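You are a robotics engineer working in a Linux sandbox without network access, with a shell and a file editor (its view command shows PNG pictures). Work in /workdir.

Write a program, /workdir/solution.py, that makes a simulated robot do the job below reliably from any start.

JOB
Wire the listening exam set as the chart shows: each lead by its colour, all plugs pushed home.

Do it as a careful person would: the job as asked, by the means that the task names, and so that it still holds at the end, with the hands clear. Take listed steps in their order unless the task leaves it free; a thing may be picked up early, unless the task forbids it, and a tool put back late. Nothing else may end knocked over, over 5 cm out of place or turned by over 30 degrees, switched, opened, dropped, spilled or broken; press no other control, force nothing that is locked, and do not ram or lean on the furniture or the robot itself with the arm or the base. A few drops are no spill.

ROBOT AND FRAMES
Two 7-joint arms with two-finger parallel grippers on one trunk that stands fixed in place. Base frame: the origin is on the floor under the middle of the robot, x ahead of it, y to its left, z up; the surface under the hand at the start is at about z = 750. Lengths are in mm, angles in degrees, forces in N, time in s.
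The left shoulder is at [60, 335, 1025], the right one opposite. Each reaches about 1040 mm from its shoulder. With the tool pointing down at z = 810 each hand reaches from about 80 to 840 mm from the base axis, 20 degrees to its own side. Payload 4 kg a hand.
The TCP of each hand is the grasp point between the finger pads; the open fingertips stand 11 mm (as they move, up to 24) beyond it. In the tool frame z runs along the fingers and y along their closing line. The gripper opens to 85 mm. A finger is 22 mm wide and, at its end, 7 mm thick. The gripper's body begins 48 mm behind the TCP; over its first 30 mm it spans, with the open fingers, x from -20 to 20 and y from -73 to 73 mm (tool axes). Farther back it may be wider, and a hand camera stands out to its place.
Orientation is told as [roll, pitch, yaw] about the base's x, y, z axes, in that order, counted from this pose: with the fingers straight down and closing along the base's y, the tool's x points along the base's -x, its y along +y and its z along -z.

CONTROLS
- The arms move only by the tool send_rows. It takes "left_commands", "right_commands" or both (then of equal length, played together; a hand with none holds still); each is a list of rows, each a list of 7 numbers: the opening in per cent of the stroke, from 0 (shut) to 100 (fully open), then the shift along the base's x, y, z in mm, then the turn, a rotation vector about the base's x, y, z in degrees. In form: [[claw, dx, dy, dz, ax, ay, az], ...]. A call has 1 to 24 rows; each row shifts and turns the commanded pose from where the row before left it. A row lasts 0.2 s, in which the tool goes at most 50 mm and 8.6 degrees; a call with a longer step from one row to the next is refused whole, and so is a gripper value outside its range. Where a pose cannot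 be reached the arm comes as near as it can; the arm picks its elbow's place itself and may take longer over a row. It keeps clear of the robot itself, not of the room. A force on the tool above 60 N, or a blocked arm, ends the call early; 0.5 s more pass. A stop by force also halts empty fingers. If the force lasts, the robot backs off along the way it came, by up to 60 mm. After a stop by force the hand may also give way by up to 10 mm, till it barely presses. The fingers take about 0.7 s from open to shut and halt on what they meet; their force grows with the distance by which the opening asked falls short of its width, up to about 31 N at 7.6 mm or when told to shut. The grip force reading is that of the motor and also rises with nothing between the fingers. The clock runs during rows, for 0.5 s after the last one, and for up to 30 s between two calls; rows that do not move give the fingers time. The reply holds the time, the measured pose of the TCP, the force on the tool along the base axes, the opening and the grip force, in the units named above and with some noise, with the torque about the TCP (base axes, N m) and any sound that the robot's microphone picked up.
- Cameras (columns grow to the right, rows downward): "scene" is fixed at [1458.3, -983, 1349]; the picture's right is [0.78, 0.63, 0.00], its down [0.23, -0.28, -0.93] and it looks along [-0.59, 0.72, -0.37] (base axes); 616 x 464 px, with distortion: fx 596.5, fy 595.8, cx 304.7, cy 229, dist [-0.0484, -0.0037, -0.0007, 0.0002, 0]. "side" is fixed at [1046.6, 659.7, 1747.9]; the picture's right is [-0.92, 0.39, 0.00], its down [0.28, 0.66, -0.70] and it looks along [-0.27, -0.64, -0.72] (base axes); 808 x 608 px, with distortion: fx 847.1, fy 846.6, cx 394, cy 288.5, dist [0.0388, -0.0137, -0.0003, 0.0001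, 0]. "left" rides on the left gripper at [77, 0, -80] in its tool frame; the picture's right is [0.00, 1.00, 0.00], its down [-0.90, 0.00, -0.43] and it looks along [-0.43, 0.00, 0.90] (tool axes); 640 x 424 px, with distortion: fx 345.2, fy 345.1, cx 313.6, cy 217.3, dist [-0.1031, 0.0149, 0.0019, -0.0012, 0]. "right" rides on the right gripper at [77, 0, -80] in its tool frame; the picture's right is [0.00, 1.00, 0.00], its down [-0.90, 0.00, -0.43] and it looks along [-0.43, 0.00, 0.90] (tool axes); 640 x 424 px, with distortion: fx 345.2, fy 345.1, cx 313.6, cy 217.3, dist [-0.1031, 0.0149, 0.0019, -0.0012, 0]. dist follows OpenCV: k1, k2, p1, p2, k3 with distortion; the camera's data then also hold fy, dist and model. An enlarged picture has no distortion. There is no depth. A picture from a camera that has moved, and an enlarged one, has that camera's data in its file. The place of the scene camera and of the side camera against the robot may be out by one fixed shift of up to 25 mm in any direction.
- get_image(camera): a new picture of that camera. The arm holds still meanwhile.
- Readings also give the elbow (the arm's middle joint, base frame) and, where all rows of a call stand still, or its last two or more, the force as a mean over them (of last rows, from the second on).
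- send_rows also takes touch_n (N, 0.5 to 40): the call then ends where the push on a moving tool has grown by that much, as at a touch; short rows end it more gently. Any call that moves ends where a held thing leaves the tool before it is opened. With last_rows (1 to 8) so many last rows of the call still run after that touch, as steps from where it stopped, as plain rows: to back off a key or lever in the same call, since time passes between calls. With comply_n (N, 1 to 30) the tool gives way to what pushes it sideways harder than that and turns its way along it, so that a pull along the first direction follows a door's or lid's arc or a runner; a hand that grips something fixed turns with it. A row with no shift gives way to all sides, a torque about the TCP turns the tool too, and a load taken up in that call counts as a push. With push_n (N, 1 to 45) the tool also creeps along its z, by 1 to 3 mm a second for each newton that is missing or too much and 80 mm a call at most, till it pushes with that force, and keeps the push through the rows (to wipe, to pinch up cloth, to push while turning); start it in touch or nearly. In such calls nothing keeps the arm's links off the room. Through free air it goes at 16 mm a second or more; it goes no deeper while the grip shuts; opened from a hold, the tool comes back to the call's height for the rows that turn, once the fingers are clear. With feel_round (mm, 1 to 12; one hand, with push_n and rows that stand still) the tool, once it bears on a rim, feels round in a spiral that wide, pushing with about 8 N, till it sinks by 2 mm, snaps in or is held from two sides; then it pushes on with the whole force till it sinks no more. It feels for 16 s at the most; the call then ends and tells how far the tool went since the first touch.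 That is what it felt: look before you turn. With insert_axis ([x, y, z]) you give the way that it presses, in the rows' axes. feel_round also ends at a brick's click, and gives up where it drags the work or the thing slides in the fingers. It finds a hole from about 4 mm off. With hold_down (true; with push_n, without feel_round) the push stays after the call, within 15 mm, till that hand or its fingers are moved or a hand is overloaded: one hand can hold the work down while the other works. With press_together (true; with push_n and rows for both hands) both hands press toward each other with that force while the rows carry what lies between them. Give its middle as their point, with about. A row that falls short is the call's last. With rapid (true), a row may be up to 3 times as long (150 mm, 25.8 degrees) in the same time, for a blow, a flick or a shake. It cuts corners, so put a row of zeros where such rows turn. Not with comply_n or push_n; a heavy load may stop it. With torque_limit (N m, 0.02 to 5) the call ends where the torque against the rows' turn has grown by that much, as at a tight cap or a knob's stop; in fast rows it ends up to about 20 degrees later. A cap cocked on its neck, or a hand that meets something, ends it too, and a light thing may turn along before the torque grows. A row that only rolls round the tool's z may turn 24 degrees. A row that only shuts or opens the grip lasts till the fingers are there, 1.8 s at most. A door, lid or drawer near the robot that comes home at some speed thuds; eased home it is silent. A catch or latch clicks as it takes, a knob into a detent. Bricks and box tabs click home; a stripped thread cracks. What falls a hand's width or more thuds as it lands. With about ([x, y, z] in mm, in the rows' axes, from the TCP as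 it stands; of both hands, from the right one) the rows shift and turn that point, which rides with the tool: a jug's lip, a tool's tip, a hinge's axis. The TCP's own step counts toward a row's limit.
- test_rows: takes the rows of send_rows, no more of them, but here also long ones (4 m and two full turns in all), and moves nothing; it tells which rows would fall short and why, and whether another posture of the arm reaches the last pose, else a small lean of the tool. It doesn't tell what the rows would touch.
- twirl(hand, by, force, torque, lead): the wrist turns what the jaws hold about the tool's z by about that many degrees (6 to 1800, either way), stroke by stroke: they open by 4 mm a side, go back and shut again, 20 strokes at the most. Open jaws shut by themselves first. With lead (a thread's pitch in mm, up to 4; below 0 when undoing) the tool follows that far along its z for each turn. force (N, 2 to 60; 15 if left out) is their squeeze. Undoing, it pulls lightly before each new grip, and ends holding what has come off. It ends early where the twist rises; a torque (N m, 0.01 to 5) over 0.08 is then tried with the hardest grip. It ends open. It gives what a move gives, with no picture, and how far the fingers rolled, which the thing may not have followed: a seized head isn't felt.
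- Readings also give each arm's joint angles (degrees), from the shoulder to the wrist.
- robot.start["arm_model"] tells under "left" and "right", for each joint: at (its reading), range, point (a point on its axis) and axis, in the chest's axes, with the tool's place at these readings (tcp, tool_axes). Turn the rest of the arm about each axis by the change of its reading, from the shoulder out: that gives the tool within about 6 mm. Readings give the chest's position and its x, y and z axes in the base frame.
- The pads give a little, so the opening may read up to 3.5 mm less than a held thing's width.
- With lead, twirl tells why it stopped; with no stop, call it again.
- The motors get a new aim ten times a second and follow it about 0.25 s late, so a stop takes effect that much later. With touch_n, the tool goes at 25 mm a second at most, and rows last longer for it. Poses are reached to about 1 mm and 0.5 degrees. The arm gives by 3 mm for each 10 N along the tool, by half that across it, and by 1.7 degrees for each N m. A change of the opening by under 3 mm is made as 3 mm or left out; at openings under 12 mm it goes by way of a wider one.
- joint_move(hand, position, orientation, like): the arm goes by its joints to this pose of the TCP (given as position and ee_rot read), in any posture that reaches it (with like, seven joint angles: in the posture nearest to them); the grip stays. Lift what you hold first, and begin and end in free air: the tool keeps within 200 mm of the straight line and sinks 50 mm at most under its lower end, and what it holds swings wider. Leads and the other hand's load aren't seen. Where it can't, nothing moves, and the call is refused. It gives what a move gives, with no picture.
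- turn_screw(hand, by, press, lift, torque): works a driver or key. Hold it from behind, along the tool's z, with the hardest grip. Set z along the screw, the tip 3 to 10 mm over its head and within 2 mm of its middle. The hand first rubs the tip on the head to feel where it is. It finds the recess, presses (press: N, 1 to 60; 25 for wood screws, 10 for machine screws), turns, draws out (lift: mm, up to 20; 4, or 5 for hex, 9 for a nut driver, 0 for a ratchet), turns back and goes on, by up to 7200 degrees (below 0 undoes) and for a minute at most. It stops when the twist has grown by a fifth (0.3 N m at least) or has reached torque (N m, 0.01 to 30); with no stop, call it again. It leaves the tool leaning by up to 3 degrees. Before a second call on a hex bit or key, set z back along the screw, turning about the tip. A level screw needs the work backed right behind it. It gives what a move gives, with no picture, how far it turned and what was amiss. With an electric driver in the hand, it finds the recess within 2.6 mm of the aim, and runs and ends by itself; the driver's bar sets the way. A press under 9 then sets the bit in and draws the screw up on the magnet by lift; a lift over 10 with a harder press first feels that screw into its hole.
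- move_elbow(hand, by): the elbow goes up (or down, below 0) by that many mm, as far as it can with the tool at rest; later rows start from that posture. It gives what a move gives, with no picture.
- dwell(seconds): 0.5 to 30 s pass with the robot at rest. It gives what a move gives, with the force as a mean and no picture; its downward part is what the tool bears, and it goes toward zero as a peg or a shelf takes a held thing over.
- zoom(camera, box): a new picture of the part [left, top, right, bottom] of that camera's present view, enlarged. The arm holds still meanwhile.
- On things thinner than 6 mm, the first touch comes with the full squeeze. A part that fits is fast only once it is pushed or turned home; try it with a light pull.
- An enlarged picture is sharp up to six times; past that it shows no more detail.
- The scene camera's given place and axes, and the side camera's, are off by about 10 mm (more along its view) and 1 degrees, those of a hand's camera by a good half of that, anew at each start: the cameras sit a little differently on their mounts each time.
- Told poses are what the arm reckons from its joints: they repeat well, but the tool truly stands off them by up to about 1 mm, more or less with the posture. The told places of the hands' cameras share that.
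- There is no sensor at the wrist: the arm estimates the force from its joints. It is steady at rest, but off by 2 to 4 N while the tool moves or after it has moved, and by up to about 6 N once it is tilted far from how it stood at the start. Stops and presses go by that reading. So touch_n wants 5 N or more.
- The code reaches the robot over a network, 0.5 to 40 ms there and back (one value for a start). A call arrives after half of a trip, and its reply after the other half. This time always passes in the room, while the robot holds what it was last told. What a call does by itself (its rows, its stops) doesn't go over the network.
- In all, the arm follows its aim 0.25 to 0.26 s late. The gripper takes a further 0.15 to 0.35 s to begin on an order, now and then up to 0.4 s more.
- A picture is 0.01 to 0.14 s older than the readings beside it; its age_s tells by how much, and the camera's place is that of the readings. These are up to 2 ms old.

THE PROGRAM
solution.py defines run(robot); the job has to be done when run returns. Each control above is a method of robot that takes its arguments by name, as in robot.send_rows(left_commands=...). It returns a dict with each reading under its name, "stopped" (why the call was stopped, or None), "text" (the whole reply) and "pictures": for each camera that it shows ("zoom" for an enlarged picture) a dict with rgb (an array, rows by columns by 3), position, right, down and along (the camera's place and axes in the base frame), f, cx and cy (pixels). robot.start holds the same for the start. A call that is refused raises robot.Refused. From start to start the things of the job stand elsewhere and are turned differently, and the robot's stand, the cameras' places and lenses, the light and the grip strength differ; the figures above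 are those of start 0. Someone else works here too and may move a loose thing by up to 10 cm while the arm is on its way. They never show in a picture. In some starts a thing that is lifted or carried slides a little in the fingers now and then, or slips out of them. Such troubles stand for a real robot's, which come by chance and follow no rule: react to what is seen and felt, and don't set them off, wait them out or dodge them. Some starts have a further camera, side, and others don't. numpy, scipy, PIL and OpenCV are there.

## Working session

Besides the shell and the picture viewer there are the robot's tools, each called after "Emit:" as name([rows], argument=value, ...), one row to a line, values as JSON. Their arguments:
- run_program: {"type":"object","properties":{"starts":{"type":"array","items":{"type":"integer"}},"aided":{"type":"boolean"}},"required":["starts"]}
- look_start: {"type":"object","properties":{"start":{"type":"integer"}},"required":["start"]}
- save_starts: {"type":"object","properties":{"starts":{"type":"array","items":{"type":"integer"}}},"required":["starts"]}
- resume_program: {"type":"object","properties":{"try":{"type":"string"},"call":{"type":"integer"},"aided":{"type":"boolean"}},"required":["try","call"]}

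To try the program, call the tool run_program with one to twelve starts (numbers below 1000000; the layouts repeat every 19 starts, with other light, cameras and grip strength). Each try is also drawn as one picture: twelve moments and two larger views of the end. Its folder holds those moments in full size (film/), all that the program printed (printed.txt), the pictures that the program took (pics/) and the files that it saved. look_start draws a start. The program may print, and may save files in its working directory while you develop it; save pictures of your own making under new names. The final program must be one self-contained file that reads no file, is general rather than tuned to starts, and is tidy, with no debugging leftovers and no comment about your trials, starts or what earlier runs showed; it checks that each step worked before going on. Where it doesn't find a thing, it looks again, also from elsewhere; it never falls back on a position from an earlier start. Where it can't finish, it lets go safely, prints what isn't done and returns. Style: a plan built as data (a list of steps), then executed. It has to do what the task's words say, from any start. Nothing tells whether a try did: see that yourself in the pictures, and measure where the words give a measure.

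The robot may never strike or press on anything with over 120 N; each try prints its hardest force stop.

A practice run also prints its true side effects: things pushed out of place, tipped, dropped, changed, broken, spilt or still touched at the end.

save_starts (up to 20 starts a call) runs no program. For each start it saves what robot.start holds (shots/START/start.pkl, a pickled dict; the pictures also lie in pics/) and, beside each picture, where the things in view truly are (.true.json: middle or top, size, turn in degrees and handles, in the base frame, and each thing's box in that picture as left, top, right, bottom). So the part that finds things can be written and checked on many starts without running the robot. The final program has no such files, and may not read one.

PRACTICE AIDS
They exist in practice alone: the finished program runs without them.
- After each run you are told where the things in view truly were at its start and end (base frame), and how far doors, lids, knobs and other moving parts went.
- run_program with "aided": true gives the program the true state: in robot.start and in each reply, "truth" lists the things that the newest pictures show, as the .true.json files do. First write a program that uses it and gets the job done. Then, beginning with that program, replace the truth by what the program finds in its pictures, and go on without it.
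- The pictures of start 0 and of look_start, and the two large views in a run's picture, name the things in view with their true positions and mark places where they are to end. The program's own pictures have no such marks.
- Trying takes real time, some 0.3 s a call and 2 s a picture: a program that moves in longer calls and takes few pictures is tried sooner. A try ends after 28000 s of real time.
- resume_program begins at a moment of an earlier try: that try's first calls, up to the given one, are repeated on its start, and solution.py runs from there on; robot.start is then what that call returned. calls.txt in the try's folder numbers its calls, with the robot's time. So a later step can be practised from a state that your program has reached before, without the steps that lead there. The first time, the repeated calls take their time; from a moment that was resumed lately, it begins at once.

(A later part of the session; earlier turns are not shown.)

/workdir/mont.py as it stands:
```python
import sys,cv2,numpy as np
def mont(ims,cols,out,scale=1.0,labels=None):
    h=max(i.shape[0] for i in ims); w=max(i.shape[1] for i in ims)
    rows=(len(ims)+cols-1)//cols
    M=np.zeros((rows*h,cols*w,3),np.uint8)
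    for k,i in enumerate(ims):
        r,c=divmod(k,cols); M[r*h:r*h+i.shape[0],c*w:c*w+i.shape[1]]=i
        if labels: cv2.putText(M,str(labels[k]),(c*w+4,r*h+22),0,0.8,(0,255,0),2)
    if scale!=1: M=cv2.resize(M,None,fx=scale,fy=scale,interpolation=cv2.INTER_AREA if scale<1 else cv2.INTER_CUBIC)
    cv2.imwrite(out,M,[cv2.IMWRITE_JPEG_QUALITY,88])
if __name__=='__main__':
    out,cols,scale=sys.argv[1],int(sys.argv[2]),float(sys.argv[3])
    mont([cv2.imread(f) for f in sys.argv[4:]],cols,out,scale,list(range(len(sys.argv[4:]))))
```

```bash
cd /workdir && cat src/b_board.py src/c_plug.py
```

```text
# ----------------------------------------------------------------------- pictures and the board

class View:
    """A hand camera's picture; its place is corrected by the latest calibration."""

    def __init__(self, hand, picture, camera_error):
        self.hand, self.picture, self.camera_error = hand, picture, camera_error
        self.rgb = np.asarray(picture["rgb"], np.float32)

    def frame(self, error=None):
        """The camera's place and, as rows, its right, down and along."""
        error = self.camera_error[self.hand] if error is None else error
        axes = np.array([self.picture[key] for key in ("right", "down", "along")], float)
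        turn = cv2.Rodrigues(np.radians(error[3:]))[0]
        return np.array(self.picture["position"], float) + error[:3] @ axes, turn.T @ axes

    @property
    def eye(self):
        return self.frame()[0]

    def local(self, points):
        eye, axes = self.frame()
        return (points - eye) @ axes.T

    def pixel_size(self, point):
        return abs(self.local(point)[2]) / self.picture["f"]

    def project(self, points):
        local, picture = self.local(points), self.picture
        depth = np.maximum(local[..., 2], 1e-3)
        x, y = np.clip(local[..., 0] / depth, -1.5, 1.5), np.clip(local[..., 1] / depth, -1.5, 1.5)
        k1, k2, p1, p2 = picture.get("dist", (0, 0, 0, 0))[:4]
        r2 = x * x + y * y
        gain = 1 + k1 * r2 + k2 * r2 * r2
        return np.stack([
            (x * gain + 2 * p1 * x * y + p2 * (r2 + 2 * x * x)) * picture["f"] + picture["cx"],
            (y * gain + 2 * p2 * x * y + p1 * (r2 + 2 * y * y)) * picture.get("fy", picture["f"]) + picture["cy"],
        ], -1).astype(np.float32)

    def shows(self, points, margin=2):
        pixels = self.project(points)
        return ((pixels > margin) & (pixels < np.array(self.rgb.shape[1::-1]) - 1 - margin)).all(-1)

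    def sample(self, points):
        """The colours at a two-dimensional grid of points."""
        return cv2.remap(self.rgb, self.project(points), None, cv2.INTER_LINEAR, borderMode=cv2.BORDER_REPLICATE)

    def at_height(self, point, height):
        """Where the line of sight to a point meets that height."""
        ray = point - self.eye
        return self.eye + ray * (height - self.eye[2]) / ray[2]


@dataclass
class Board:
    """The board with the boxes: the middle of its row of sockets, and the way that they face."""
    middle: np.ndarray
    yaw: float

    @property
    def out(self):
        return heading(self.yaw)

    @property
    def side(self):
        return heading(self.yaw + 90)

    def point(self, along, out=0.0, up=0.0):
        return self.middle + along * self.side + out * self.out + up * UP

    def socket(self, name):
        return self.point(SOCKETS[name])


def socket_likeness(view, centre, yaw, half_width, half_height, ring, scale):
    """How much each point of an upright patch looks like a socket: a dark hole or, on black, a light ring."""
    rim = int(7 * scale)
    across, down = np.meshgrid(np.arange(-int(half_width * scale) - rim, int(half_width * scale) + rim + 1),
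                               np.arange(-int(half_height * scale) - rim, int(half_height * scale) + rim + 1))
    points = centre + (across[..., None] * heading(yaw + 90) - down[..., None] * UP) / scale
    radius = np.hypot(*np.mgrid[-rim:rim + 1, -rim:rim + 1]) / scale
    shape = np.clip(0.5 + (0.4 - abs(radius - 4.35) if ring else radius - 4.1) * scale, 0, 1)
    blur = max(0.7 * view.pixel_size(centre), 0.25) * scale
    slant = max(abs(unit(view.eye - centre) @ heading(yaw)), 0.3)
    pattern = cv2.GaussianBlur(shape.astype(np.float32), (0, 0), blur, sigmaY=blur / slant)
    likeness = cv2.matchTemplate(view.sample(points).mean(2), pattern, cv2.TM_CCOEFF_NORMED)
    points = points[rim:-rim, rim:-rim]
    return likeness * view.shows(points, 6), points


def sight_socket(view, board, name, play):
    """The point on the boxes' fronts where the picture shows this socket's rim, or None."""
    centre = board.socket(name)
    if not view.shows(centre, -10) or unit(view.eye - centre) @ board.out < 0.3:
        return None
    angles = np.linspace(0, 2 * np.pi, 24, endpoint=False)[:, None]
    spokes = np.cos(angles) * board.side + np.sin(angles) * UP
    span = max(0.9, 2.2 * view.pixel_size(centre))
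    for reach in (play, 0.8):
        steps = np.linspace(-reach, reach, 17 if reach < 1 else int(5 * reach) + 1)
        tried = (centre + steps[:, None, None] * board.side + steps[:, None] * UP).reshape(-1, 1, 3)
        hole, rim, around = (view.sample(tried + (4.35 + shift) * spokes).mean(2) for shift in (-span, 0, span))
        step = rim - (np.maximum(hole, around) if name.startswith("AMPLIFIER") else hole)
        contrast = step / (rim + hole + 10)
        scores = (np.tanh(contrast / (0.1 if name.startswith("AMPLIFIER") else 0.25)) * view.shows(tried + 4.35 * spokes)).mean(1)
        centre = tried[scores.argmax(), 0]
    return centre if scores.max() > 0.45 else None


def search_board(views):
    """Finds the row of sockets anywhere in the pictures, or returns None."""
    marks = []
    for view in views:
        for distance in np.arange(60.0, 400, 25):
            centre = np.array([view.eye[0] - distance, view.eye[1], SOCKET_HEIGHT])
            for ring in (False, True):
                likeness, points = socket_likeness(view, centre, 0, 380, 22, ring, 2)
                peaks = (likeness == cv2.dilate(likeness, np.ones((15, 15)))) & (likeness > (0.55 if ring else 0.75))
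                marks += [(*view.at_height(point, SOCKET_HEIGHT)[:2], ring, score)
                          for point, score in zip(points[peaks], likeness[peaks])]
    if not marks:
        return None
    marks = np.array(marks)
    places = np.array(list(SOCKETS.values()))
    alike = marks[:, 2] == np.array([[name.startswith("AMPLIFIER")] for name in SOCKETS])
    best, board = 3.5, None
    for yaw in np.arange(-25, 25.1, 0.5):
        middles = marks[:, :2] - places[:, None, None] * heading(yaw + 90)[:2]
        tried = middles[alike & (marks[:, 2] == 0)]
        gaps = np.linalg.norm(middles - tried[:, None, None], axis=-1)
        scores = (np.exp(-(gaps / 12) ** 2) * alike * marks[:, 3]).max(2).sum(1)
        if len(scores) and scores.max() > best:
            best, board = scores.max(), Board(np.append(tried[scores.argmax()], SOCKET_HEIGHT), yaw)
    return board


def sightings(views, board, names, play):
    """The sockets that the pictures show: (view, name, line of sight in the camera's axes)."""
    found = [(view, name, sight_socket(view, board, name, play)) for view in views for name in names]
    return [(view, name, unit(view.local(point))) for view, name, point in found if point is not None]


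def sighting_errors(seen, board, camera_error=None):
    errors = []
    for view, name, ray in seen:
        eye, axes = view.frame(camera_error)
        errors.append(np.cross(axes @ (board.socket(name) - eye), ray))
    return np.array(errors).reshape(-1, 3)


def calibrate(views, board):
    """Fits one camera's mounting error and the board's place to the sockets in its pictures."""
    def residuals(x):
        priors = [(x[2] - SOCKET_HEIGHT) * 0.5, *(x[4:] * np.repeat([0.06, 0.5], 3))]
        return np.append(sighting_errors(seen, Board(x[:3], x[3]), x[4:]), priors)

    hand, camera_error = views[0].hand, views[0].camera_error
    for play in (15, 8, 3):
        seen = sightings(views, board, SOCKETS, play)
        guess = [*board.middle, board.yaw, *camera_error[hand]]
        fit = least_squares(residuals, guess, loss="cauchy", f_scale=play / 6).x
        board, camera_error[hand] = Board(fit[:3], fit[3]), fit[4:]
    if np.sum(np.linalg.norm(sighting_errors(seen, board), axis=1) < 1) < 12:
        raise Trouble(f"the {hand} camera saw too few sockets")
    return board


def track_board(views, board, names, play):
    """The board's place after a small shift, from the free sockets that the pictures show."""
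    def shifted(x):
        return Board(board.middle + [x[0], x[1], 0], board.yaw + x[2])

    seen = sightings(views, board, names, play)
    fit = least_squares(lambda x: np.append(sighting_errors(seen, shifted(x)), x * [0.05, 0.05, 0.3]),
                        np.zeros(3), loss="soft_l1").x
    errors = np.linalg.norm(sighting_errors(seen, shifted(fit)), axis=1)
    return shifted(fit), {name for (_, name, _), error in zip(seen, errors) if error < 2.5}


# ------------------------------------------------------------------------------------ the plugs

# Log ratios of red and of blue to green on the coloured barrels.
TINTS = {"red": (1.0, -0.04), "yellow": (0.13, -0.98), "green": (-0.55, -0.44), "blue": (-0.42, 0.51)}
PLUG_SEEN = 0.49


@dataclass
class Plug:
    """The middle of a barrel's front face, the direction of the pin, and how well the pictures agree."""
    front: np.ndarray
    axis: np.ndarray
    score: float = 0.0

    def point(self, ahead):
        return self.front + ahead * self.axis

    @property
    def yaw(self):
        return bearing(self.axis)

    @property
    def rise(self):
        return np.degrees(np.arcsin(self.axis[2]))


def plug_shape():
    """Points of a plug's outline: place along it, radius, angle round it, and -1, 0, 1 for rear, side, front."""
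    sides = [(ahead, BARREL_RADIUS) for ahead in np.linspace(-27, -2, 7)]
    sides += [(ahead, PIN_RADIUS) for ahead in np.linspace(8, 27, 5)]
    sides += [(-33, 3.6), (-36, 3.25), (-39, 2.9)]
    shape = [(ahead, radius, angle, 0) for ahead, radius in sides for angle in (0, 180)]
    shape += [(0, BARREL_RADIUS, angle, 1) for angle in (30, 45, 60, 80, 100, 120, 135, 150)]
    shape += [(PIN - 1.7, PIN_RADIUS, angle, 1) for angle in (55, 80, 100, 125)]
    shape += [(1 - BARREL, BARREL_RADIUS, angle, -1) for angle in (30, 45, 135, 150)]
    shape += [(-BARREL, 3.95, angle, 1) for angle in (50, 75, 105, 130)]
    shape += [(-BARREL - BOOT, 2.0, angle, 1) for angle in (60, 90, 120)]
    return np.array(shape).T


PLUG_SHAPE = plug_shape()


def outlines(view, fronts, axes):
    """For many plugs at once: the points of the outline that the camera sees, and the normals there."""
    ahead, radius, angle, end = (row[:, None] for row in PLUG_SHAPE)
    axes = axes[:, None]
    centres = fronts[:, None] + ahead * axes
    sight = unit(centres - view.eye)
    slant = (sight * axes).sum(-1, keepdims=True)
    across = unit(np.cross(axes, sight))
    cos, sin = np.cos(np.radians(angle)), np.sin(np.radians(angle))
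    points = centres + radius * (cos * across - end * sin * np.sign(slant) * unit(sight - slant * axes))
    return points, unit(cos * (abs(slant) + 1e-3) * across + end * sin * unit(axes - slant * sight))


def outline_scores(view, fronts, axes, span):
    """From 0 to 1: how much of each plug's outline lies on edges in the picture."""
    points, normals = outlines(view, fronts, axes)
    span = max(span, 0.8 * view.pixel_size(fronts.mean(0)))
    inner, outer = view.sample(points - span * normals), view.sample(points + span * normals)
    contrast = np.linalg.norm(inner - outer, axis=-1) / (np.linalg.norm(inner + outer, axis=-1) + 40)
    return np.average(contrast / (contrast + 0.12) * view.shows(points), 1, 1 + 0.6 * abs(PLUG_SHAPE[3]))


def fit_plug(view, guess, along=3.0, across=2.0, up=2.0, yaw=6.0, pitch=3.0, upright=UP):
    """Fits a plug's outline to a picture; the numbers say how far off the guess may be."""
    random = np.random.default_rng(0)
    side = unit(np.cross(upright, guess.axis))
    frame = np.array([guess.axis, side, np.cross(guess.axis, side)])
    doubt = np.array([along, across, up, yaw, pitch])

    def plugs(changes):
        changes = changes * doubt
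        axes = unit(guess.axis + np.tan(np.radians(np.clip(changes[:, 3:], -70, 70))) @ frame[1:])
        return guess.point(-BARREL / 2) + changes[:, :3] @ frame + axes * BARREL / 2, axes

    mean, spread = np.zeros(5), np.eye(5)
    for span in np.geomspace(1.8, 0.15, 16):
        changes = random.multivariate_normal(mean, spread, 400, method="cholesky")
        scores = outline_scores(view, *plugs(changes), span)
        best = changes[np.argsort(0.002 * (changes ** 2).sum(1) - scores)[:40]]
        mean, spread = best.mean(0), 0.25 * spread + np.cov(best.T) + 1e-6 * np.eye(5)
    fronts, axes = plugs(mean[None])
    return Plug(fronts[0], axes[0], float(outline_scores(view, fronts, axes, 0.6)[0]))


def has_colour(view, rgb, colour):
    """Which of these colours from a picture could be a barrel of that colour."""
    whole, logs = np.log(view.rgb[::4, ::4].reshape(-1, 3) + 4), np.log(rgb + 4)
    cast = np.median(whole - whole[:, 1:2], axis=0)
    tint = (logs - logs[..., 1:2] - cast)[..., ::2]
    if colour in TINTS:
        model = np.array(TINTS[colour])
        strength = tint @ model / (model @ model)
        return (strength > 0.6) & (np.linalg.norm(tint - strength[..., None] * model, axis=-1) < 0.22 * strength)
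    light = logs.mean(-1) - np.percentile(whole.mean(1), 97)
    low, high = (-0.24, 1) if colour == "white" else (-0.9, -0.2)
    return (np.linalg.norm(tint, axis=-1) < 0.15) & (low < light) & (light < high)


def looks_right(view, plug, colour):
    """Whether a fitted plug has that colour, and a black boot between its barrel and its cable."""
    toward = unit(view.eye - plug.front)
    near = unit(toward - (toward @ plug.axis) * plug.axis)

    def colours(places, radius):
        return view.sample(np.array([[plug.point(ahead) + radius * near for ahead in places]]))[0]

    barrel = np.median(colours(np.linspace(-26, -4, 12), BARREL_RADIUS), axis=0)
    boot, cable = colours((-35, -37, -38.5), 3).max(1).min(), colours((-42, -44, -46), 2).max()
    return bool(has_colour(view, barrel, colour)) and boot < 0.55 * min(barrel.max(), cable)


def spot_plugs(view, colour, height=LYING_HEIGHT):
    """The plugs of that colour that lie flat in a picture, the clearest first."""
    steps = np.arange(-300, 300, 2.0)
    grid = np.stack([*np.meshgrid(view.eye[0] + steps, view.eye[1] + steps, indexing="ij"),
                     np.full((len(steps),) * 2, height)], -1)
    rgb = view.sample(grid)
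    light = rgb.max(-1)
    core = cv2.erode((has_colour(view, rgb, colour) & view.shows(grid, 8)).astype(np.uint8), np.ones((3, 3))) > 0
    fronts, axes = [], []
    for yaw in range(0, 360, 8):
        def at(image, ahead):
            return np.roll(image, np.round(-ahead * heading(yaw)[:2] / 2).astype(int), (0, 1))
        boot = np.minimum(at(light, -19), at(light, -23)) < 0.5 * light
        fronts.append(grid[core & at(core, 8) & at(core, -8) & boot] + heading(yaw) * BARREL / 2)
        axes.append(np.tile(heading(yaw), (len(fronts[-1]), 1)))
    fronts, axes = np.concatenate(fronts), np.concatenate(axes)
    scores = np.concatenate([[]] + [outline_scores(view, fronts[i:i + 4000], axes[i:i + 4000], 2.0)
                                    for i in range(0, len(fronts), 4000)])
    found = []
    for _ in range(5):
        if not (scores > 0.3).any():
            break
        best = scores.argmax()
        plug = fit_plug(view, Plug(fronts[best], axes[best]))
        scores[(np.linalg.norm(fronts - fronts[best], axis=1) < 14) & (axes @ axes[best] > 0)] = 0
        if plug.score > PLUG_SEEN and looks_right(view, plug, colour):
            found.append(plug)
    return distinct(found)


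def distinct(plugs):
    """The clearest sighting of each plug."""
    kept = []
    for plug in sorted(plugs, key=lambda plug: -plug.score):
        if all(length(plug.point(-15) - other.point(-15)) > 20 for other in kept):
            kept.append(plug)
    return kept
```

```bash
cd /workdir && cat src/dev.py src/x_push.py rp.py sp.py e3.py; ls runs runs/009_start23
```

```text
import pickle as _pickle, time as _time, traceback as _tb, builtins as _b
_OUT = []
def print(*a):
    _OUT.append(f"[{len(_REC.log)}] " + " ".join(str(x) for x in a))
    if not _OUT[-1].split("] ", 1)[1].startswith((" ", "==", "board", "found", "track", "draw")): _b.print(_OUT[-1][:600])
class _Rec:
    def __init__(s, robot):
        s._r = robot; s.start = robot.start; s.Refused = robot.Refused; s.log = [('start', {}, s._pack(robot.start))]
    def _pack(s, r):
        r = dict(r)
        if r.get('pictures'):
            r['pictures'] = {k: {**p, 'rgb': cv2.imencode('.png', np.asarray(p['rgb']))[1]} for k, p in r['pictures'].items()}
        return r
    def __getattr__(s, name):
        def call(**k):
            try: r = getattr(s._r, name)(**k)
            except s.Refused as e:
                s.log.append((name, k, {'refused': str(e)})); raise
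            s.log.append((name, k, s._pack(r))); return r
        return call
_run = run
def run(robot):
    global _REC
    _REC = rec = _Rec(robot); np.set_printoptions(precision=1, suppress=True, linewidth=200)
    try: _run(rec)
    except Exception: print(_tb.format_exc()[-600:])
    finally:
        _pickle.dump(rec.log, open('log.pkl', 'wb')); open('dbg.txt', 'w').write("\n".join(_OUT))
def run(robot):
    a=Arms(robot); h='right' if a.pose('right').at[2]<820 else 'left'; a.claw={h:11,OTHER[h]:0}
    out=heading(a.pose(h).yaw+180); side=np.cross(UP,out); p0=a.pose(h).at; f0=a.force(h); T=[]
    def show():
        d=a.pose(h).at-p0; f=a.force(h)-f0
        T.append(f"{d@out:.1f},{d@side:.1f},{d[2]:.1f}:{f@out:.0f},{f@side:.0f},{f[2]:.0f}")
    for i in range(30):
        d=a.pose(h).at-p0; f=a.force(h)-f0
        a.nudge(h,-(2 if f@out<24 else 0)*out-1.0*(d-(d@out)*out)); show()
        if a.snaps or a.readings['stopped']: break
    print(a.snaps,a.pose(h).lean,' '.join(T))
import pickle,cv2,numpy as np,glob,os,types
from mont import mont
np.set_printoptions(precision=2,suppress=True,linewidth=200)
def core(*parts):
    m=types.ModuleType('core'); import sys; sys.modules['core']=m
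    exec(compile(''.join(open('src/'+p+'.py').read() for p in parts),'core','exec'),m.__dict__); return m
def load(d):
    L=pickle.load(open(f'runs/{d}/log.pkl','rb'))
    for n,k,r in L:
        for p in (r.get('pictures') or {}).values(): p['rgb']=cv2.imdecode(p['rgb'],1)
    return L
def pics(L): return [(i,k['camera'],list(r['pictures'].values())[0]) for i,(n,k,r) in enumerate(L) if n in('get_image','zoom')]
def truth_plugs(T):
    out=[]; red=sorted([t['centre'] for t in T if t['name']=='red plug'],key=lambda c:c[1]); d=np.array(red[1])-red[0]; d[2]=0; d/=np.linalg.norm(d)
    for t in T:
        if t['name'].endswith('lead'):
            c=np.array(t['centre'],float); c[2]=761; col=t['name'].split()[0]
            ps=sorted([np.array(u['centre'],float) for u in T if u['name']==col+' plug'],key=lambda c:c[1])
            if len(ps)<2: ps=[c-210*d,c+210*d]
            out+=[(col,ps[0]-5*d,-d),(col,ps[1]+5*d,d)]
    return out
import sys
from rp import *
ims=[];lab=[]
for a in sys.argv[3:]:
    d,ii=a.split(':'); L=load(d)
    for i in map(int,ii.split(',')):
        while L[i][0] not in('get_image','zoom'): i-=1
        ims.append(list(L[i][2]['pictures'].values())[0]['rgb'][...,::-1]); lab.append(f'{d[9:]} {i} {L[i][1]["camera"]}')
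mont(ims,int(sys.argv[1]),'view/a.jpg',float(sys.argv[2]),lab)
from rp import *
import time
C=core('a_base','b_board','c_plug'); cal={}
def draw(v,plugs,k=1):
    im=cv2.resize(v.rgb[...,::-1].astype('u1'),None,fx=k,fy=k,interpolation=cv2.INTER_CUBIC)
    for p in plugs:
        for u in v.project(C.outlines(v,p.front[None],p.axis[None])[0])[0]: cv2.circle(im,tuple(np.round(((u+.5)*k-.5)*16).astype(int)),16,(255,0,255),-1,cv2.LINE_AA,4)
    return im
if __name__=='__main__':
  for s in (20,21,22,23,24,27,30,31):
    L=load(f'008_start{s}'); P=pics(L); err={h:np.zeros(6) for h in C.HANDS}
    V=[C.View(h,p,err) for i,h,p in P]; b0=C.search_board(V[:2])
    B={h:C.calibrate([v for v in V[:14] if v.hand==h],b0) for h in C.HANDS}; cal[s]=(B['left'].middle,B['left'].yaw,err)
    print(s,B['left'].middle-B['right'].middle,round(B['left'].yaw-B['right'].yaw,2))
    if s not in (20,22,30): continue
    T=truth_plugs(L[0][2]['truth']); t=time.time()
    for v in (V[0],V[14],V[17]):
        o=[]
        for col in C.CHART:
            for p in C.spot_plugs(v,col):
                c,f,d=min(T,key=lambda t:np.linalg.norm(t[1]-p.front)); e=p.front-f
                o.append(f'{col[:4]} {p.score:.2f} '+(f'{e[0]:.0f},{e[1]:.0f},{e[2]:.0f}' if c==col and np.linalg.norm(e)<10 and d@p.axis>.9 else 'X'))
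        print('  ','|'.join(o))
    print(time.time()-t)
  pickle.dump(cal,open('cal008.pkl','wb'))
runs:
002_start0
003_start0
004_start0
005_start0
006_start0
007_start19
007_start20
007_start21
007_start22
007_start23
007_start24
007_start25
007_start26
008_start20
008_start21
008_start22
008_start23
008_start24
008_start27
008_start30
008_start31
009_start21
009_start23
009_start24

runs/009_start23:
calls.txt
dbg.txt
film
film.png
log.pkl
pics
printed.txt
solution.py
```

View /workdir/start0/pics/000_scene.png

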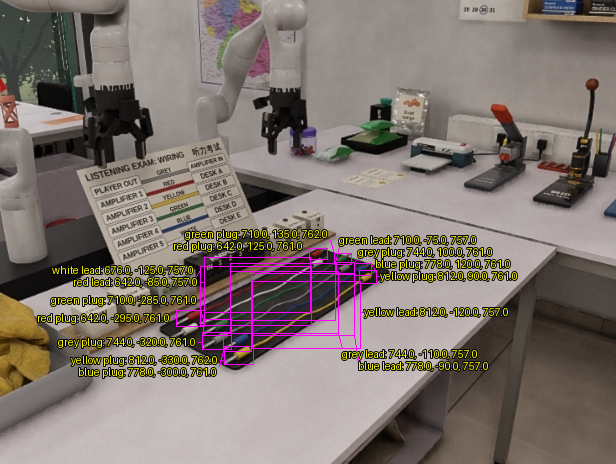

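```bash
cd /workdir && cut -c1-330 runs/009_start23/dbg.txt | grep -v " held\| hover" | head -150
```

```text
[1] == unfold the arms 1 0.0
[4] == find the board 4 17.3
[32] board [ 624.6 -120.3  790.7] -0.7 [ 1.8 -0.2 -0.5] {'left': array([ 1.8,  0.3, -3.3, -0. , -0.4,  0.3]), 'right': array([ 3.1,  2.9, -0.2, -0.4, -0.2, -0.1])}
[32] == find the leads 32 41.4
[36] found {'grey': [(793, -326, 763, -90, 0.74), (795, 104, 763, 91, 0.65)], 'red': [(691, -301, 762, -90, 0.69), (693, 128, 763, 91, 0.62)], 'yellow': [(860, -335, 764, -90, 0.72), (861, 93, 765, 89, 0.67)], 'green': [(759, -290, 764, -90, 0.72), (761, 138, 763, 90, 0.57)], 'blue': [(827, -306, 763, -90, 0.72), (829, 124, 761,
[36] == make room for the red lead 36 49.9
[36] draw white left [  0.8 190.   -0. ]
[49] == plug in the red lead 49 72.7
[55] track [ 625.9 -120.2  790.7] -0.8 8 set()
[74]  socket DESK A True [-2. -0.  0.]
[86]  slide -3:0 -1:1 1:1 3:2 7:2 8:2 10:3 11:5 14:4 16:4 18:5
[89]  plugged DESK A [ 9.8  0.4 -0.1] 0.3 1.2 0.7
[98]  socket AMPLIFIER 1 True [-0.1  0.1  0. ]
[110]  slide -3:0 0:0 2:0 3:-0 6:0 8:1 10:2 12:4 13:6 15:5 17:6
[113]  plugged AMPLIFIER 1 [14.7 -0.2  0.4] -0.2 -2.0 0.7
[119]  plugged DESK A [10.2  0.4 -0. ] 0.4 0.7 0.7
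[133]  push DESK A 1 9.2 12:0 12:2 11:6 11:7 10:10 10:13 9:16 3:9 2:10 0:11
[138]  plugged DESK A [-1.2  0.2 -0.2] -0.2 -0.2 0.6
[144]  plugged AMPLIFIER 1 [11.4 -0.3  0.4] -1.3 0.7 0.7
[178]  push AMPLIFIER 1 0 7.6 13:1 12:3 12:5 11:8 10:11 10:13 10:16 10:20 10:26 10:28 10:30 10:30 9:30 9:31 9:31 9:32 9:32 9:32 9:32 9:33 9:33 9:4 8:7 8:9 8:11 8:16 8:19 8:23 8:25 7:30
[183]  plugged AMPLIFIER 1 [ 9.2 -0.4  0.7] -1.3 -0.3 0.7
[183] plug in the red lead: the plug in AMPLIFIER 1 did not snap home
[183] == plug in the red lead 183 190.9
[189]  plugged AMPLIFIER 1 [ 8.  -0.5  0.5] -1.4 1.7 0.7
[223]  push AMPLIFIER 1 0 7.6 10:0 10:3 10:8 9:10 9:14 9:17 9:22 9:24 9:29 9:29 9:30 9:30 8:29 8:29 8:30 8:30 8:31 8:31 8:31 7:32 6:32 7:2 6:4 6:8 6:12 6:15 6:20 6:22 5:25 5:26
[228]  plugged AMPLIFIER 1 [ 6.7 -0.5  0.9] -1.8 -0.3 0.7
[228] plug in the red lead: the plug in AMPLIFIER 1 did not snap home
[228] == plug in the red lead 228 228.3
[234]  plugged AMPLIFIER 1 [ 6.1 -0.4  0.6] -1.8 1.3 0.7
[259]  push AMPLIFIER 1 1 10.0 8:1 7:4 7:8 7:10 7:13 7:18 7:21 7:24 6:29 6:29 6:30 6:30 6:31 6:31 6:30 6:31 6:31 6:32 6:31 5:33 -4:30
[264]  plugged AMPLIFIER 1 [-6.9 -0.6  1.1] -1.0 -1.2 0.7
[264] == make room for the white lead 264 259.7
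[264] draw green right [  -0.6 -160.     0. ]
[279] == plug in the white lead 279 276.9
[285] track [ 619.4 -120.4  790.7] -2.0 5 set()
[304]  socket AMPLIFIER 5 True [-2.  -0.5  0. ]
[316]  slide -3:0 -2:-0 1:-0 3:0 6:0 7:0 9:1 10:3 11:4 15:3 16:4
[319]  plugged AMPLIFIER 5 [11.6 -1.   0.6] -1.4 1.0 0.7
[328]  socket DESK E True [-1. -1.  0.]
[342]  slide -3:0 -0:0 1:-0 3:-1 6:1 8:-0 10:-0 12:1 13:4 14:7 14:9 16:9 19:8
[345]  plugged DESK E [13.5 -0.8  0.6] -1.2 -1.5 0.6
[351]  plugged AMPLIFIER 5 [11.   0.   1.7] -0.9 -1.4 0.7
[370]  push AMPLIFIER 5 1 9.2 13:-2 11:-1 10:1 10:3 9:5 9:8 8:12 8:15 8:18 8:22 8:25 8:29 8:30 8:30 -4:13
[375]  plugged AMPLIFIER 5 [-4.2  0.1  1.2] -0.4 -0.7 0.6
[381]  plugged DESK E [11.2 -0.7 -0.7] -2.4 3.5 0.6
[415]  push DESK E 0 10.0 13:-1 12:1 11:3 11:7 7:6 6:6 5:9 5:10 4:14 4:17 4:20 4:24 4:30 4:30 4:30 4:30 3:30 3:31 3:31 3:30 3:31 3:31 3:31 2:1 2:3 2:6 1:10 1:13 1:17 1:20
[420]  plugged DESK E [ 5.1 -0.8  1.2] -1.5 -1.7 0.5
[420] plug in the white lead: the plug in DESK E did not snap home
[420] == plug in the white lead 420 393.1
[426]  plugged DESK E [ 4.8 -0.5  1.1] -1.7 -1.3 0.6
[452]  push DESK E 0 10.0 6:-0 5:-0 3:1 3:4 3:8 3:10 3:16 3:18 3:22 3:25 3:29 2:29 2:29 2:29 2:29 2:30 2:30 2:30 2:30 2:31 2:31 -13:29
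[457]  plugged DESK E [-17.7   1.3   0.6] -0.8 -0.9 0.6
[457] == make room for the green lead 457 423.5
[457] == plug in the green lead 457 423.5
[463] track [ 612.2 -118.7  790.7] 0.0 2 {'AMPLIFIER 3', 'DESK C'}
[463] plug in the green lead: the sockets are not where they were
[463] == plug in the green lead 463 429.6
[467] track [ 611.9 -118.8  790.7] -0.0 2 {'AMPLIFIER 3', 'DESK C'}
[467] plug in the green lead: the sockets are not where they were
[467] == plug in the green lead 467 432.2
[471] track [ 616.9 -118.8  790.7] -2.1 1 {'AMPLIFIER 3', 'DESK C'}
[471] plug in the green lead: the sockets are not where they were
[471] == plug in the green lead 471 434.8
[475] track [ 616.8 -118.7  790.7] -2.1 1 {'AMPLIFIER 3', 'DESK C'}
[475] plug in the green lead: the sockets are not where they were
[475] == make room for the grey lead 475 436.7
[475] == plug in the grey lead 475 436.7
[479] track [ 614.9 -118.8  790.7] -0.5 3 set()
[498]  socket PLAYER OUT True [-2.2 -0.2  0. ]
[510]  slide -4:0 -2:1 0:2 1:5 2:7 5:0 10:2 11:4 12:5 15:4 17:4
[513]  plugged PLAYER OUT [12.  -0.3  1.1] -0.2 -0.5 0.5
[522]  socket AMPLIFIER IN True [-0.5 -0.1  0. ]
[536]  slide -3:0 -1:-1 2:-1 4:-2 6:-2 8:-2 10:-1 10:2 11:4 12:7 16:5 17:5
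[539]  plugged AMPLIFIER IN [12.   0.1 -0.2] 0.4 1.1 0.7
[545]  plugged PLAYER OUT [10.9 -0.2 -0.5] -0.1 1.6 0.5
[563]  push PLAYER OUT 1 8.8 13:1 12:3 12:5 11:7 11:9 10:14 10:16 10:19 10:22 10:27 10:29 9:29 9:29 -2:21
[568]  plugged PLAYER OUT [-3.3 -0.4 -0.1] 0.1 0.7 0.5
[574]  plugged AMPLIFIER IN [10.9  0.4  1.2] 0.5 -0.5 0.7
[608]  push AMPLIFIER IN 0 13.7 13:1 11:2 11:4 11:7 10:10 10:13 9:15 9:20 9:23 9:27 9:29 9:31 7:31 7:31 7:31 7:32 7:32 7:32 7:32 7:32 7:32 7:33 7:3 7:5 7:8 6:12 -3:-0 -2:3 -2:8 -2:12
[613]  plugged AMPLIFIER IN [15.   0.   1.3] -0.2 -1.5 0.7
[613] plug in the grey lead: the plug in AMPLIFIER IN did not snap home
[613] == plug in the grey lead 613 555.9
[619]  plugged AMPLIFIER IN [14.6 -0.4  1.2] -0.1 -0.1 0.6
[653]  push AMPLIFIER IN 0 8.8 17:1 15:2 15:6 15:8 12:8 10:8 10:11 9:13 9:18 9:20 9:25 9:26 9:30 9:30 9:31 9:31 9:31 8:31 8:31 8:32 8:32 8:32 8:33 8:4 8:7 8:9 8:14 7:18 7:20 7:25
[658]  plugged AMPLIFIER IN [ 8.4 -0.4  1.8] -0.5 -1.6 0.6
[658] plug in the grey lead: the plug in AMPLIFIER IN did not snap home
[658] == plug in the grey lead 658 592.5
[664]  plugged AMPLIFIER IN [ 9.  -0.6  2.3] -0.5 -2.7 0.7
[698]  push AMPLIFIER IN 0 9.2 11:0 9:-0 9:3 9:8 9:11 9:14 9:17 9:22 9:25 9:28 8:30 8:30 8:30 8:30 8:30 8:31 7:31 7:32 7:32 7:32 7:33 4:33 2:33 3:4 3:5 3:9 2:13 2:16 2:20 2:24
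[703]  plugged AMPLIFIER IN [ 3.4 -1.2  1.9] -1.1 -2.0 0.6
[703] plug in the grey lead: the plug in AMPLIFIER IN did not snap home
[703] == plug in the grey lead 703 629.1
[709]  plugged AMPLIFIER IN [ 3.8 -1.3  2.1] -1.0 -2.3 0.7
[743]  push AMPLIFIER IN 0 9.2 6:-1 4:-1 4:3 4:6 4:11 4:14 4:18 4:20 4:25 3:28 3:28 3:29 3:29 3:29 3:30 3:30 3:30 3:31 3:31 3:32 3:32 3:2 3:4 3:7 3:11 3:14 2:18 2:23 2:26 2:29
[748]  plugged AMPLIFIER IN [ 3.7 -1.2  1.8] -1.0 -2.2 0.6
[748] plug in the grey lead: the plug in AMPLIFIER IN did not snap home
[748] == make room for the blue lead 748 665.6
[748] == plug in the blue lead 748 665.6
[754] track [ 607.  -119.6  790.7] -1.0 4 set()
[773]  socket AMPLIFIER 4 True [-0.9 -0.2  0. ]
[785]  slide -3:0 -1:0 1:0 4:0 6:1 8:1 9:3 11:4 11:6 15:5 17:5
[788]  plugged AMPLIFIER 4 [12.6 -0.5  0.7] -1.0 -0.2 0.7
[797]  socket DESK D True [ 0.7 -0.3  0. ]
[810]  slide -3:0 -1:-1 1:-0 4:0 6:0 8:1 10:1 12:1 13:4 14:6 16:6 18:6
[813]  plugged DESK D [14.2 -0.9 -0.6] -1.6 1.2 0.7
[819]  plugged AMPLIFIER 4 [12.1 -0.6 -0. ] -0.7 1.1 0.7
[853]  push AMPLIFIER 4 0 10.0 14:-0 13:2 13:5 13:7 12:10 12:12 12:16 12:19 11:24 11:26 11:29 11:29 11:30 11:30 10:31 10:31 10:31 10:32 9:33 9:33 9:34 9:35 10:2 10:5 9:8 9:12 9:14 9:18 9:23 8:24
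[858]  plugged AMPLIFIER 4 [ 9.5 -0.5  1.4] -1.0 -1.6 0.7
[858] plug in the blue lead: the plug in AMPLIFIER 4 did not snap home
[858] == plug in the blue lead 858 755.7
[864]  plugged AMPLIFIER 4 [10.  -0.3  1.7] -1.6 -2.1 0.7
[898]  push AMPLIFIER 4 0 7.6 12:-1 11:2 11:5 10:7 10:13 10:16 10:19 10:22 10:26 10:28 10:29 10:30 10:30 9:31 9:31 9:32 9:32 9:32 9:33 9:34 9:34 9:3 9:5 9:9 9:11 9:16 9:19 8:22 8:25 8:29
[903]  plugged AMPLIFIER 4 [ 8.5 -0.6  1.1] -1.1 -1.0 0.6
[903] plug in the blue lead: the plug in AMPLIFIER 4 did not snap home
[903] == plug in the blue lead 903 792.6
[909]  plugged AMPLIFIER 4 [ 8.8 -0.6  1.5] -1.0 -1.2 0.7
[941]  push AMPLIFIER 4 1 7.6 11:-1 10:0 9:4 9:7 9:12 9:14 8:14 3:0 3:2 3:7 3:11 3:13 3:17 2:20 2:24 2:26 2:28 2:29 2:29 2:30 2:31 2:31 2:32 2:32 1:33 1:33 1:34 -3:34
[946]  plugged AMPLIFIER 4 [-1.9 -0.8  2.3] -0.7 -3.0 0.7
[952]  plugged DESK D [12.  -1.9 -1.4] -2.1 1.5 0.7
[986]  push DESK D 0 10.0 15:-0 13:1 12:4 11:5 10:6 10:8 9:12 9:15 9:19 9:22 9:26 9:29 9:30 8:30 8:30 8:30 8:31 8:31 8:31 8:32 8:32 8:32 8:2 8:6 8:7 8:11 8:14 8:17 7:23 7:25
[991]  plugged DESK D [ 9.2 -1.8 -0.9] -1.8 -0.3 0.6
[991] plug in the blue lead: the plug in DESK D did not snap home
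[991] == plug in the blue lead 991 865.2
[997]  plugged DESK D [ 8.9 -1.7 -0.8] -2.1 0.8 0.7
[1023]  push DESK D 1 10.3 11:-1 10:1 9:3 9:8 9:10 9:14 9:18 9:22 9:25 9:28 9:29 8:29 8:30 8:30 8:31 8:31 8:32 8:32 8:32 8:32 -5:30 -11:32
[1028]  plugged DESK D [-8.6  0.6  0.3] -0.6 -0.6 0.6
[1028] == make room for the yellow lead 1028 895.4
[1028] == plug in the yellow lead 1028 895.4
[1034] track [ 601.1 -119.4  790.7] -0.4 2 set()
[1053]  socket DESK B True [-1.6 -0.1  0. ]
[1065]  slide -3:0 -0:0 1:0 4:1 6:1 8:1 10:2 10:5 11:6 12:9 16:5
[1068]  plugged DESK B [11.7  0.  -0.1] -0.2 1.7 0.6
[1071] == plug in the yellow lead 1071 938.7
[1077] track [ 597.9 -118.9  790.7] -3.0 1 {'AMPLIFIER 2'}
[1077] plug in the yellow lead: the sockets are not where they were
[1077] == plug in the yellow lead 1077 944.5
[1081] track [ 599.5 -119.5  790.7] -2.2 2 set()
[1085] plug in the yellow lead: the left hand cannot reach [754.  -0. 896.]
[1085] == plug in the yellow lead 1085 951.6
[1089] track [ 598.4 -119.5  790.7] -4.4 2 set()
[1093] plug in the yellow lead: the left hand cannot reach [757.  -6. 896.]
[1093] == withdraw 1093 960.2
[1094] not done: {'DESK C', 'AMPLIFIER 2', 'DESK B', 'AMPLIFIER IN', 'AMPLIFIER 3'}
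```

Emit:
resume_program(try="009_start23", call=147)

```text
start 23: the program ran to its end; ended at 173 s after 12 calls; force stops 0; side effects: exam board is still touched; exam red lead b is still touched; picture: runs/010_start23/film.png
truly, at the start (base frame, mm): grey lead middle [794.0, -110.0, 757.0]; grey plug middle [794.0, -320.0, 761.0], turned -178.0 degrees; grey plug middle [794.0, 100.0, 761.0], turned -2.0 degrees; red lead middle [692.0, -85.0, 757.0]; red plug middle [692.0, -295.0, 761.0], turned -4.0 degrees; red plug middle [692.0, 125.0, 761.0], turned -108.0 degrees; yellow lead middle [862.0, -120.0, 757.0]; yellow plug middle [862.0, -330.0, 762.0], turned -95.0 degrees; yellow plug middle [862.0, 90.0, 761.0], turned -2.0 degrees; green lead middle [760.0, -75.0, 757.0]; green plug middle [760.0, -285.0, 761.0], turned -8.0 degrees; green plug middle [760.0, 135.0, 762.0], turned -104.0 degrees; blue lead middle [828.0, -90.0, 757.0]; blue plug middle [828.0, -300.0, 761.0], turned -178.0 degrees; blue plug middle [828.0, 120.0, 761.0], turned -2.0 degrees; white lead middle [726.0, -125.0, 757.0]
truly, at the end (base frame, mm): grey lead middle [794.0, -110.0, 757.0]; grey plug middle [794.0, -320.0, 761.0], turned -178.0 degrees; grey plug middle [794.0, 100.0, 761.0], turned -2.0 degrees; red lead middle [703.0, -300.0, 777.0]; red plug middle [627.0, -449.0, 791.0], turned -92.0 degrees; red plug middle [630.0, -148.0, 791.0], turned 88.0 degrees; yellow lead middle [862.0, -120.0, 757.0]; yellow plug middle [862.0, -330.0, 762.0], turned -100.0 degrees; yellow plug middle [862.0, 90.0, 761.0], turned -2.0 degrees; green lead middle [760.0, -75.0, 757.0]; green plug middle [760.0, -285.0, 761.0], turned -8.0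 degrees; green plug middle [760.0, 135.0, 762.0], turned -99.0 degrees; blue lead middle [828.0, -90.0, 757.0]; blue plug middle [828.0, -300.0, 761.0], turned -178.0 degrees; blue plug middle [828.0, 120.0, 761.0], turned -2.0 degrees; white lead middle [729.0, 66.0, 758.0]
1 [ 0.17729866 -1.3032875   0.        ] -1.6,-0.5,0.1:0,-0,0 -2.1,0.2,-0.4:3,-0,-0 -3.3,-0.1,1.0:5,0,-0 -4.0,-0.3,0.4:7,0,0 -4.8,-0.6,0.1:11,0,-0 -5.5,-0.4,0.5:12,-0,-0 -6.0,-0.3,0.9:14,-0,-0 -8.2,-0.0,0.2:14,-0,-1 -9.8,0.0,0.3:15,-0,-0 -12.2,0.1,0.4:14,-0,-0 -12.6,0.1,0.1:15,0,0 -15.2,0.1,0.0:15,-0,0
```

Emit:
resume_program(try="009_start23", call=384)

```text
start 23: the program ran to its end; ended at 383 s after 22 calls; force stops 0; side effects: exam board is still touched; exam white lead b is still touched; picture: runs/011_start23/film.png
truly, at the start (base frame, mm): grey lead middle [794.0, -110.0, 757.0]; grey plug middle [794.0, -320.0, 761.0], turned -178.0 degrees; grey plug middle [794.0, 100.0, 761.0], turned -2.0 degrees; red lead middle [692.0, -85.0, 757.0]; red plug middle [692.0, -295.0, 761.0], turned -4.0 degrees; red plug middle [692.0, 125.0, 761.0], turned -108.0 degrees; yellow lead middle [862.0, -120.0, 757.0]; yellow plug middle [862.0, -330.0, 762.0], turned -95.0 degrees; yellow plug middle [862.0, 90.0, 761.0], turned -2.0 degrees; green lead middle [760.0, -75.0, 757.0]; green plug middle [760.0, -285.0, 761.0], turned -8.0 degrees; green plug middle [760.0, 135.0, 762.0], turned -104.0 degrees; blue lead middle [828.0, -90.0, 757.0]; blue plug middle [828.0, -300.0, 761.0], turned -178.0 degrees; blue plug middle [828.0, 120.0, 761.0], turned -2.0 degrees; white lead middle [726.0, -125.0, 757.0]
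truly, at the end (base frame, mm): grey lead middle [794.0, -110.0, 757.0]; grey plug middle [794.0, -320.0, 761.0], turned -178.0 degrees; grey plug middle [795.0, 100.0, 761.0], turned -4.0 degrees; red lead middle [692.0, -301.0, 777.0]; red plug middle [615.0, -450.0, 791.0], turned -93.0 degrees; red plug middle [621.0, -148.0, 791.0], turned 88.0 degrees; yellow lead middle [862.0, -120.0, 757.0]; yellow plug middle [862.0, -330.0, 762.0], turned -107.0 degrees; yellow plug middle [862.0, 90.0, 761.0], turned -3.0 degrees; green lead middle [757.0, -235.0, 758.0]; green plug middle [756.0, -445.0, 757.0], turned 29.0 degrees; green plug middle [759.0, -25.0, 761.0], turned 180.0 degrees; blue lead middle [828.0, -90.0, 757.0]; blue plug middle [828.0, -300.0, 761.0], turned -178.0 degrees; blue plug middle [828.0, 120.0, 761.0], turned -2.0 degrees; white lead middle [727.0, 91.0, 773.0]
1 [ 0.24120809 -1.60990536  0.        ] -1.8,0.1,-0.4:1,-1,1 -3.2,0.1,0.5:3,0,-1 -3.3,0.2,0.0:6,0,-0 -3.5,-0.0,1.1:10,0,-1 -6.9,0.0,-0.3:8,0,0 -8.5,-0.0,-0.5:9,-0,0 -9.7,0.3,0.6:11,-0,-1 -9.9,0.3,0.3:13,-1,-0 -10.4,0.3,0.7:16,0,-0 -10.6,0.4,0.9:18,1,-2 -11.2,-0.0,1.1:21,1,-1 -11.7,-0.2,0.9:23,1,-1 -12.4,0.1,0.6:25,0,0 -12.4,0.1,0.6:25,0,-0 -12.5,0.2,0.1:25,1,1 -12.5,0.2,0.1:25,1,2 -12.6,0.3,0.1:25,1,2 -12.9,0.2,-0.2:23,2,3 -15.5,0.4,-0.1:23,2,2 -17.4,0.3,-0.3:22,2,2 -19.1,0.3,-0.1:22,3,2 -21.5,0.0,-0.1:22,3,2
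```

Emit:
resume_program(try="009_start23", call=822)

```text
start 23: the program ran to its end; ended at 740 s after 14 calls; force stops 0; side effects: exam board is still touched; exam blue lead a is still touched; picture: runs/012_start23/film.png
truly, at the start (base frame, mm): grey lead middle [794.0, -110.0, 757.0]; grey plug middle [794.0, -320.0, 761.0], turned -178.0 degrees; grey plug middle [794.0, 100.0, 761.0], turned -2.0 degrees; red lead middle [692.0, -85.0, 757.0]; red plug middle [692.0, -295.0, 761.0], turned -4.0 degrees; red plug middle [692.0, 125.0, 761.0], turned -108.0 degrees; yellow lead middle [862.0, -120.0, 757.0]; yellow plug middle [862.0, -330.0, 762.0], turned -95.0 degrees; yellow plug middle [862.0, 90.0, 761.0], turned -2.0 degrees; green lead middle [760.0, -75.0, 757.0]; green plug middle [760.0, -285.0, 761.0], turned -8.0 degrees; green plug middle [760.0, 135.0, 762.0], turned -104.0 degrees; blue lead middle [828.0, -90.0, 757.0]; blue plug middle [828.0, -300.0, 761.0], turned -178.0 degrees; blue plug middle [828.0, 120.0, 761.0], turned -2.0 degrees; white lead middle [726.0, -125.0, 757.0]
truly, at the end (base frame, mm): grey lead middle [734.0, -211.0, 775.0]; grey plug middle [612.0, -244.0, 791.0], turned -93.0 degrees; grey plug middle [623.0, -180.0, 792.0], turned 91.0 degrees; red lead middle [686.0, -300.0, 776.0]; red plug middle [611.0, -449.0, 791.0], turned -92.0 degrees; red plug middle [613.0, -147.0, 791.0], turned 88.0 degrees; yellow lead middle [862.0, -120.0, 757.0]; yellow plug middle [862.0, -330.0, 762.0], turned -109.0 degrees; yellow plug middle [862.0, 90.0, 761.0], turned -3.0 degrees; green lead middle [757.0, -235.0, 758.0]; green plug middle [756.0, -445.0, 757.0], turned 29.0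 degrees; green plug middle [759.0, -25.0, 761.0], turned 179.0 degrees; blue lead middle [732.0, 39.0, 772.0]; blue plug middle [615.0, -51.0, 791.0], turned 135.0 degrees; blue plug middle [630.0, 130.0, 790.0], turned 84.0 degrees; white lead middle [715.0, 95.0, 773.0]
1 [ 0.44962961 -1.81321564  0.        ] -2.5,0.0,-0.5:-0,-0,-0 -2.5,-0.1,0.7:2,-1,0 -3.0,-0.4,1.1:5,-0,0 -3.6,-0.3,0.6:8,-0,0 -3.9,-0.4,0.8:9,-0,1 -4.4,0.0,0.8:12,-0,0 -4.6,0.1,0.8:14,0,1 -5.4,-0.4,0.8:16,0,2 -8.5,0.0,1.0:14,-0,4 -9.1,-0.0,0.9:16,0,5 -9.8,0.2,0.9:17,0,5 -13.0,0.0,0.9:16,-0,6 -13.2,-0.2,0.9:18,1,6 -14.3,0.1,1.0:18,0,7
```

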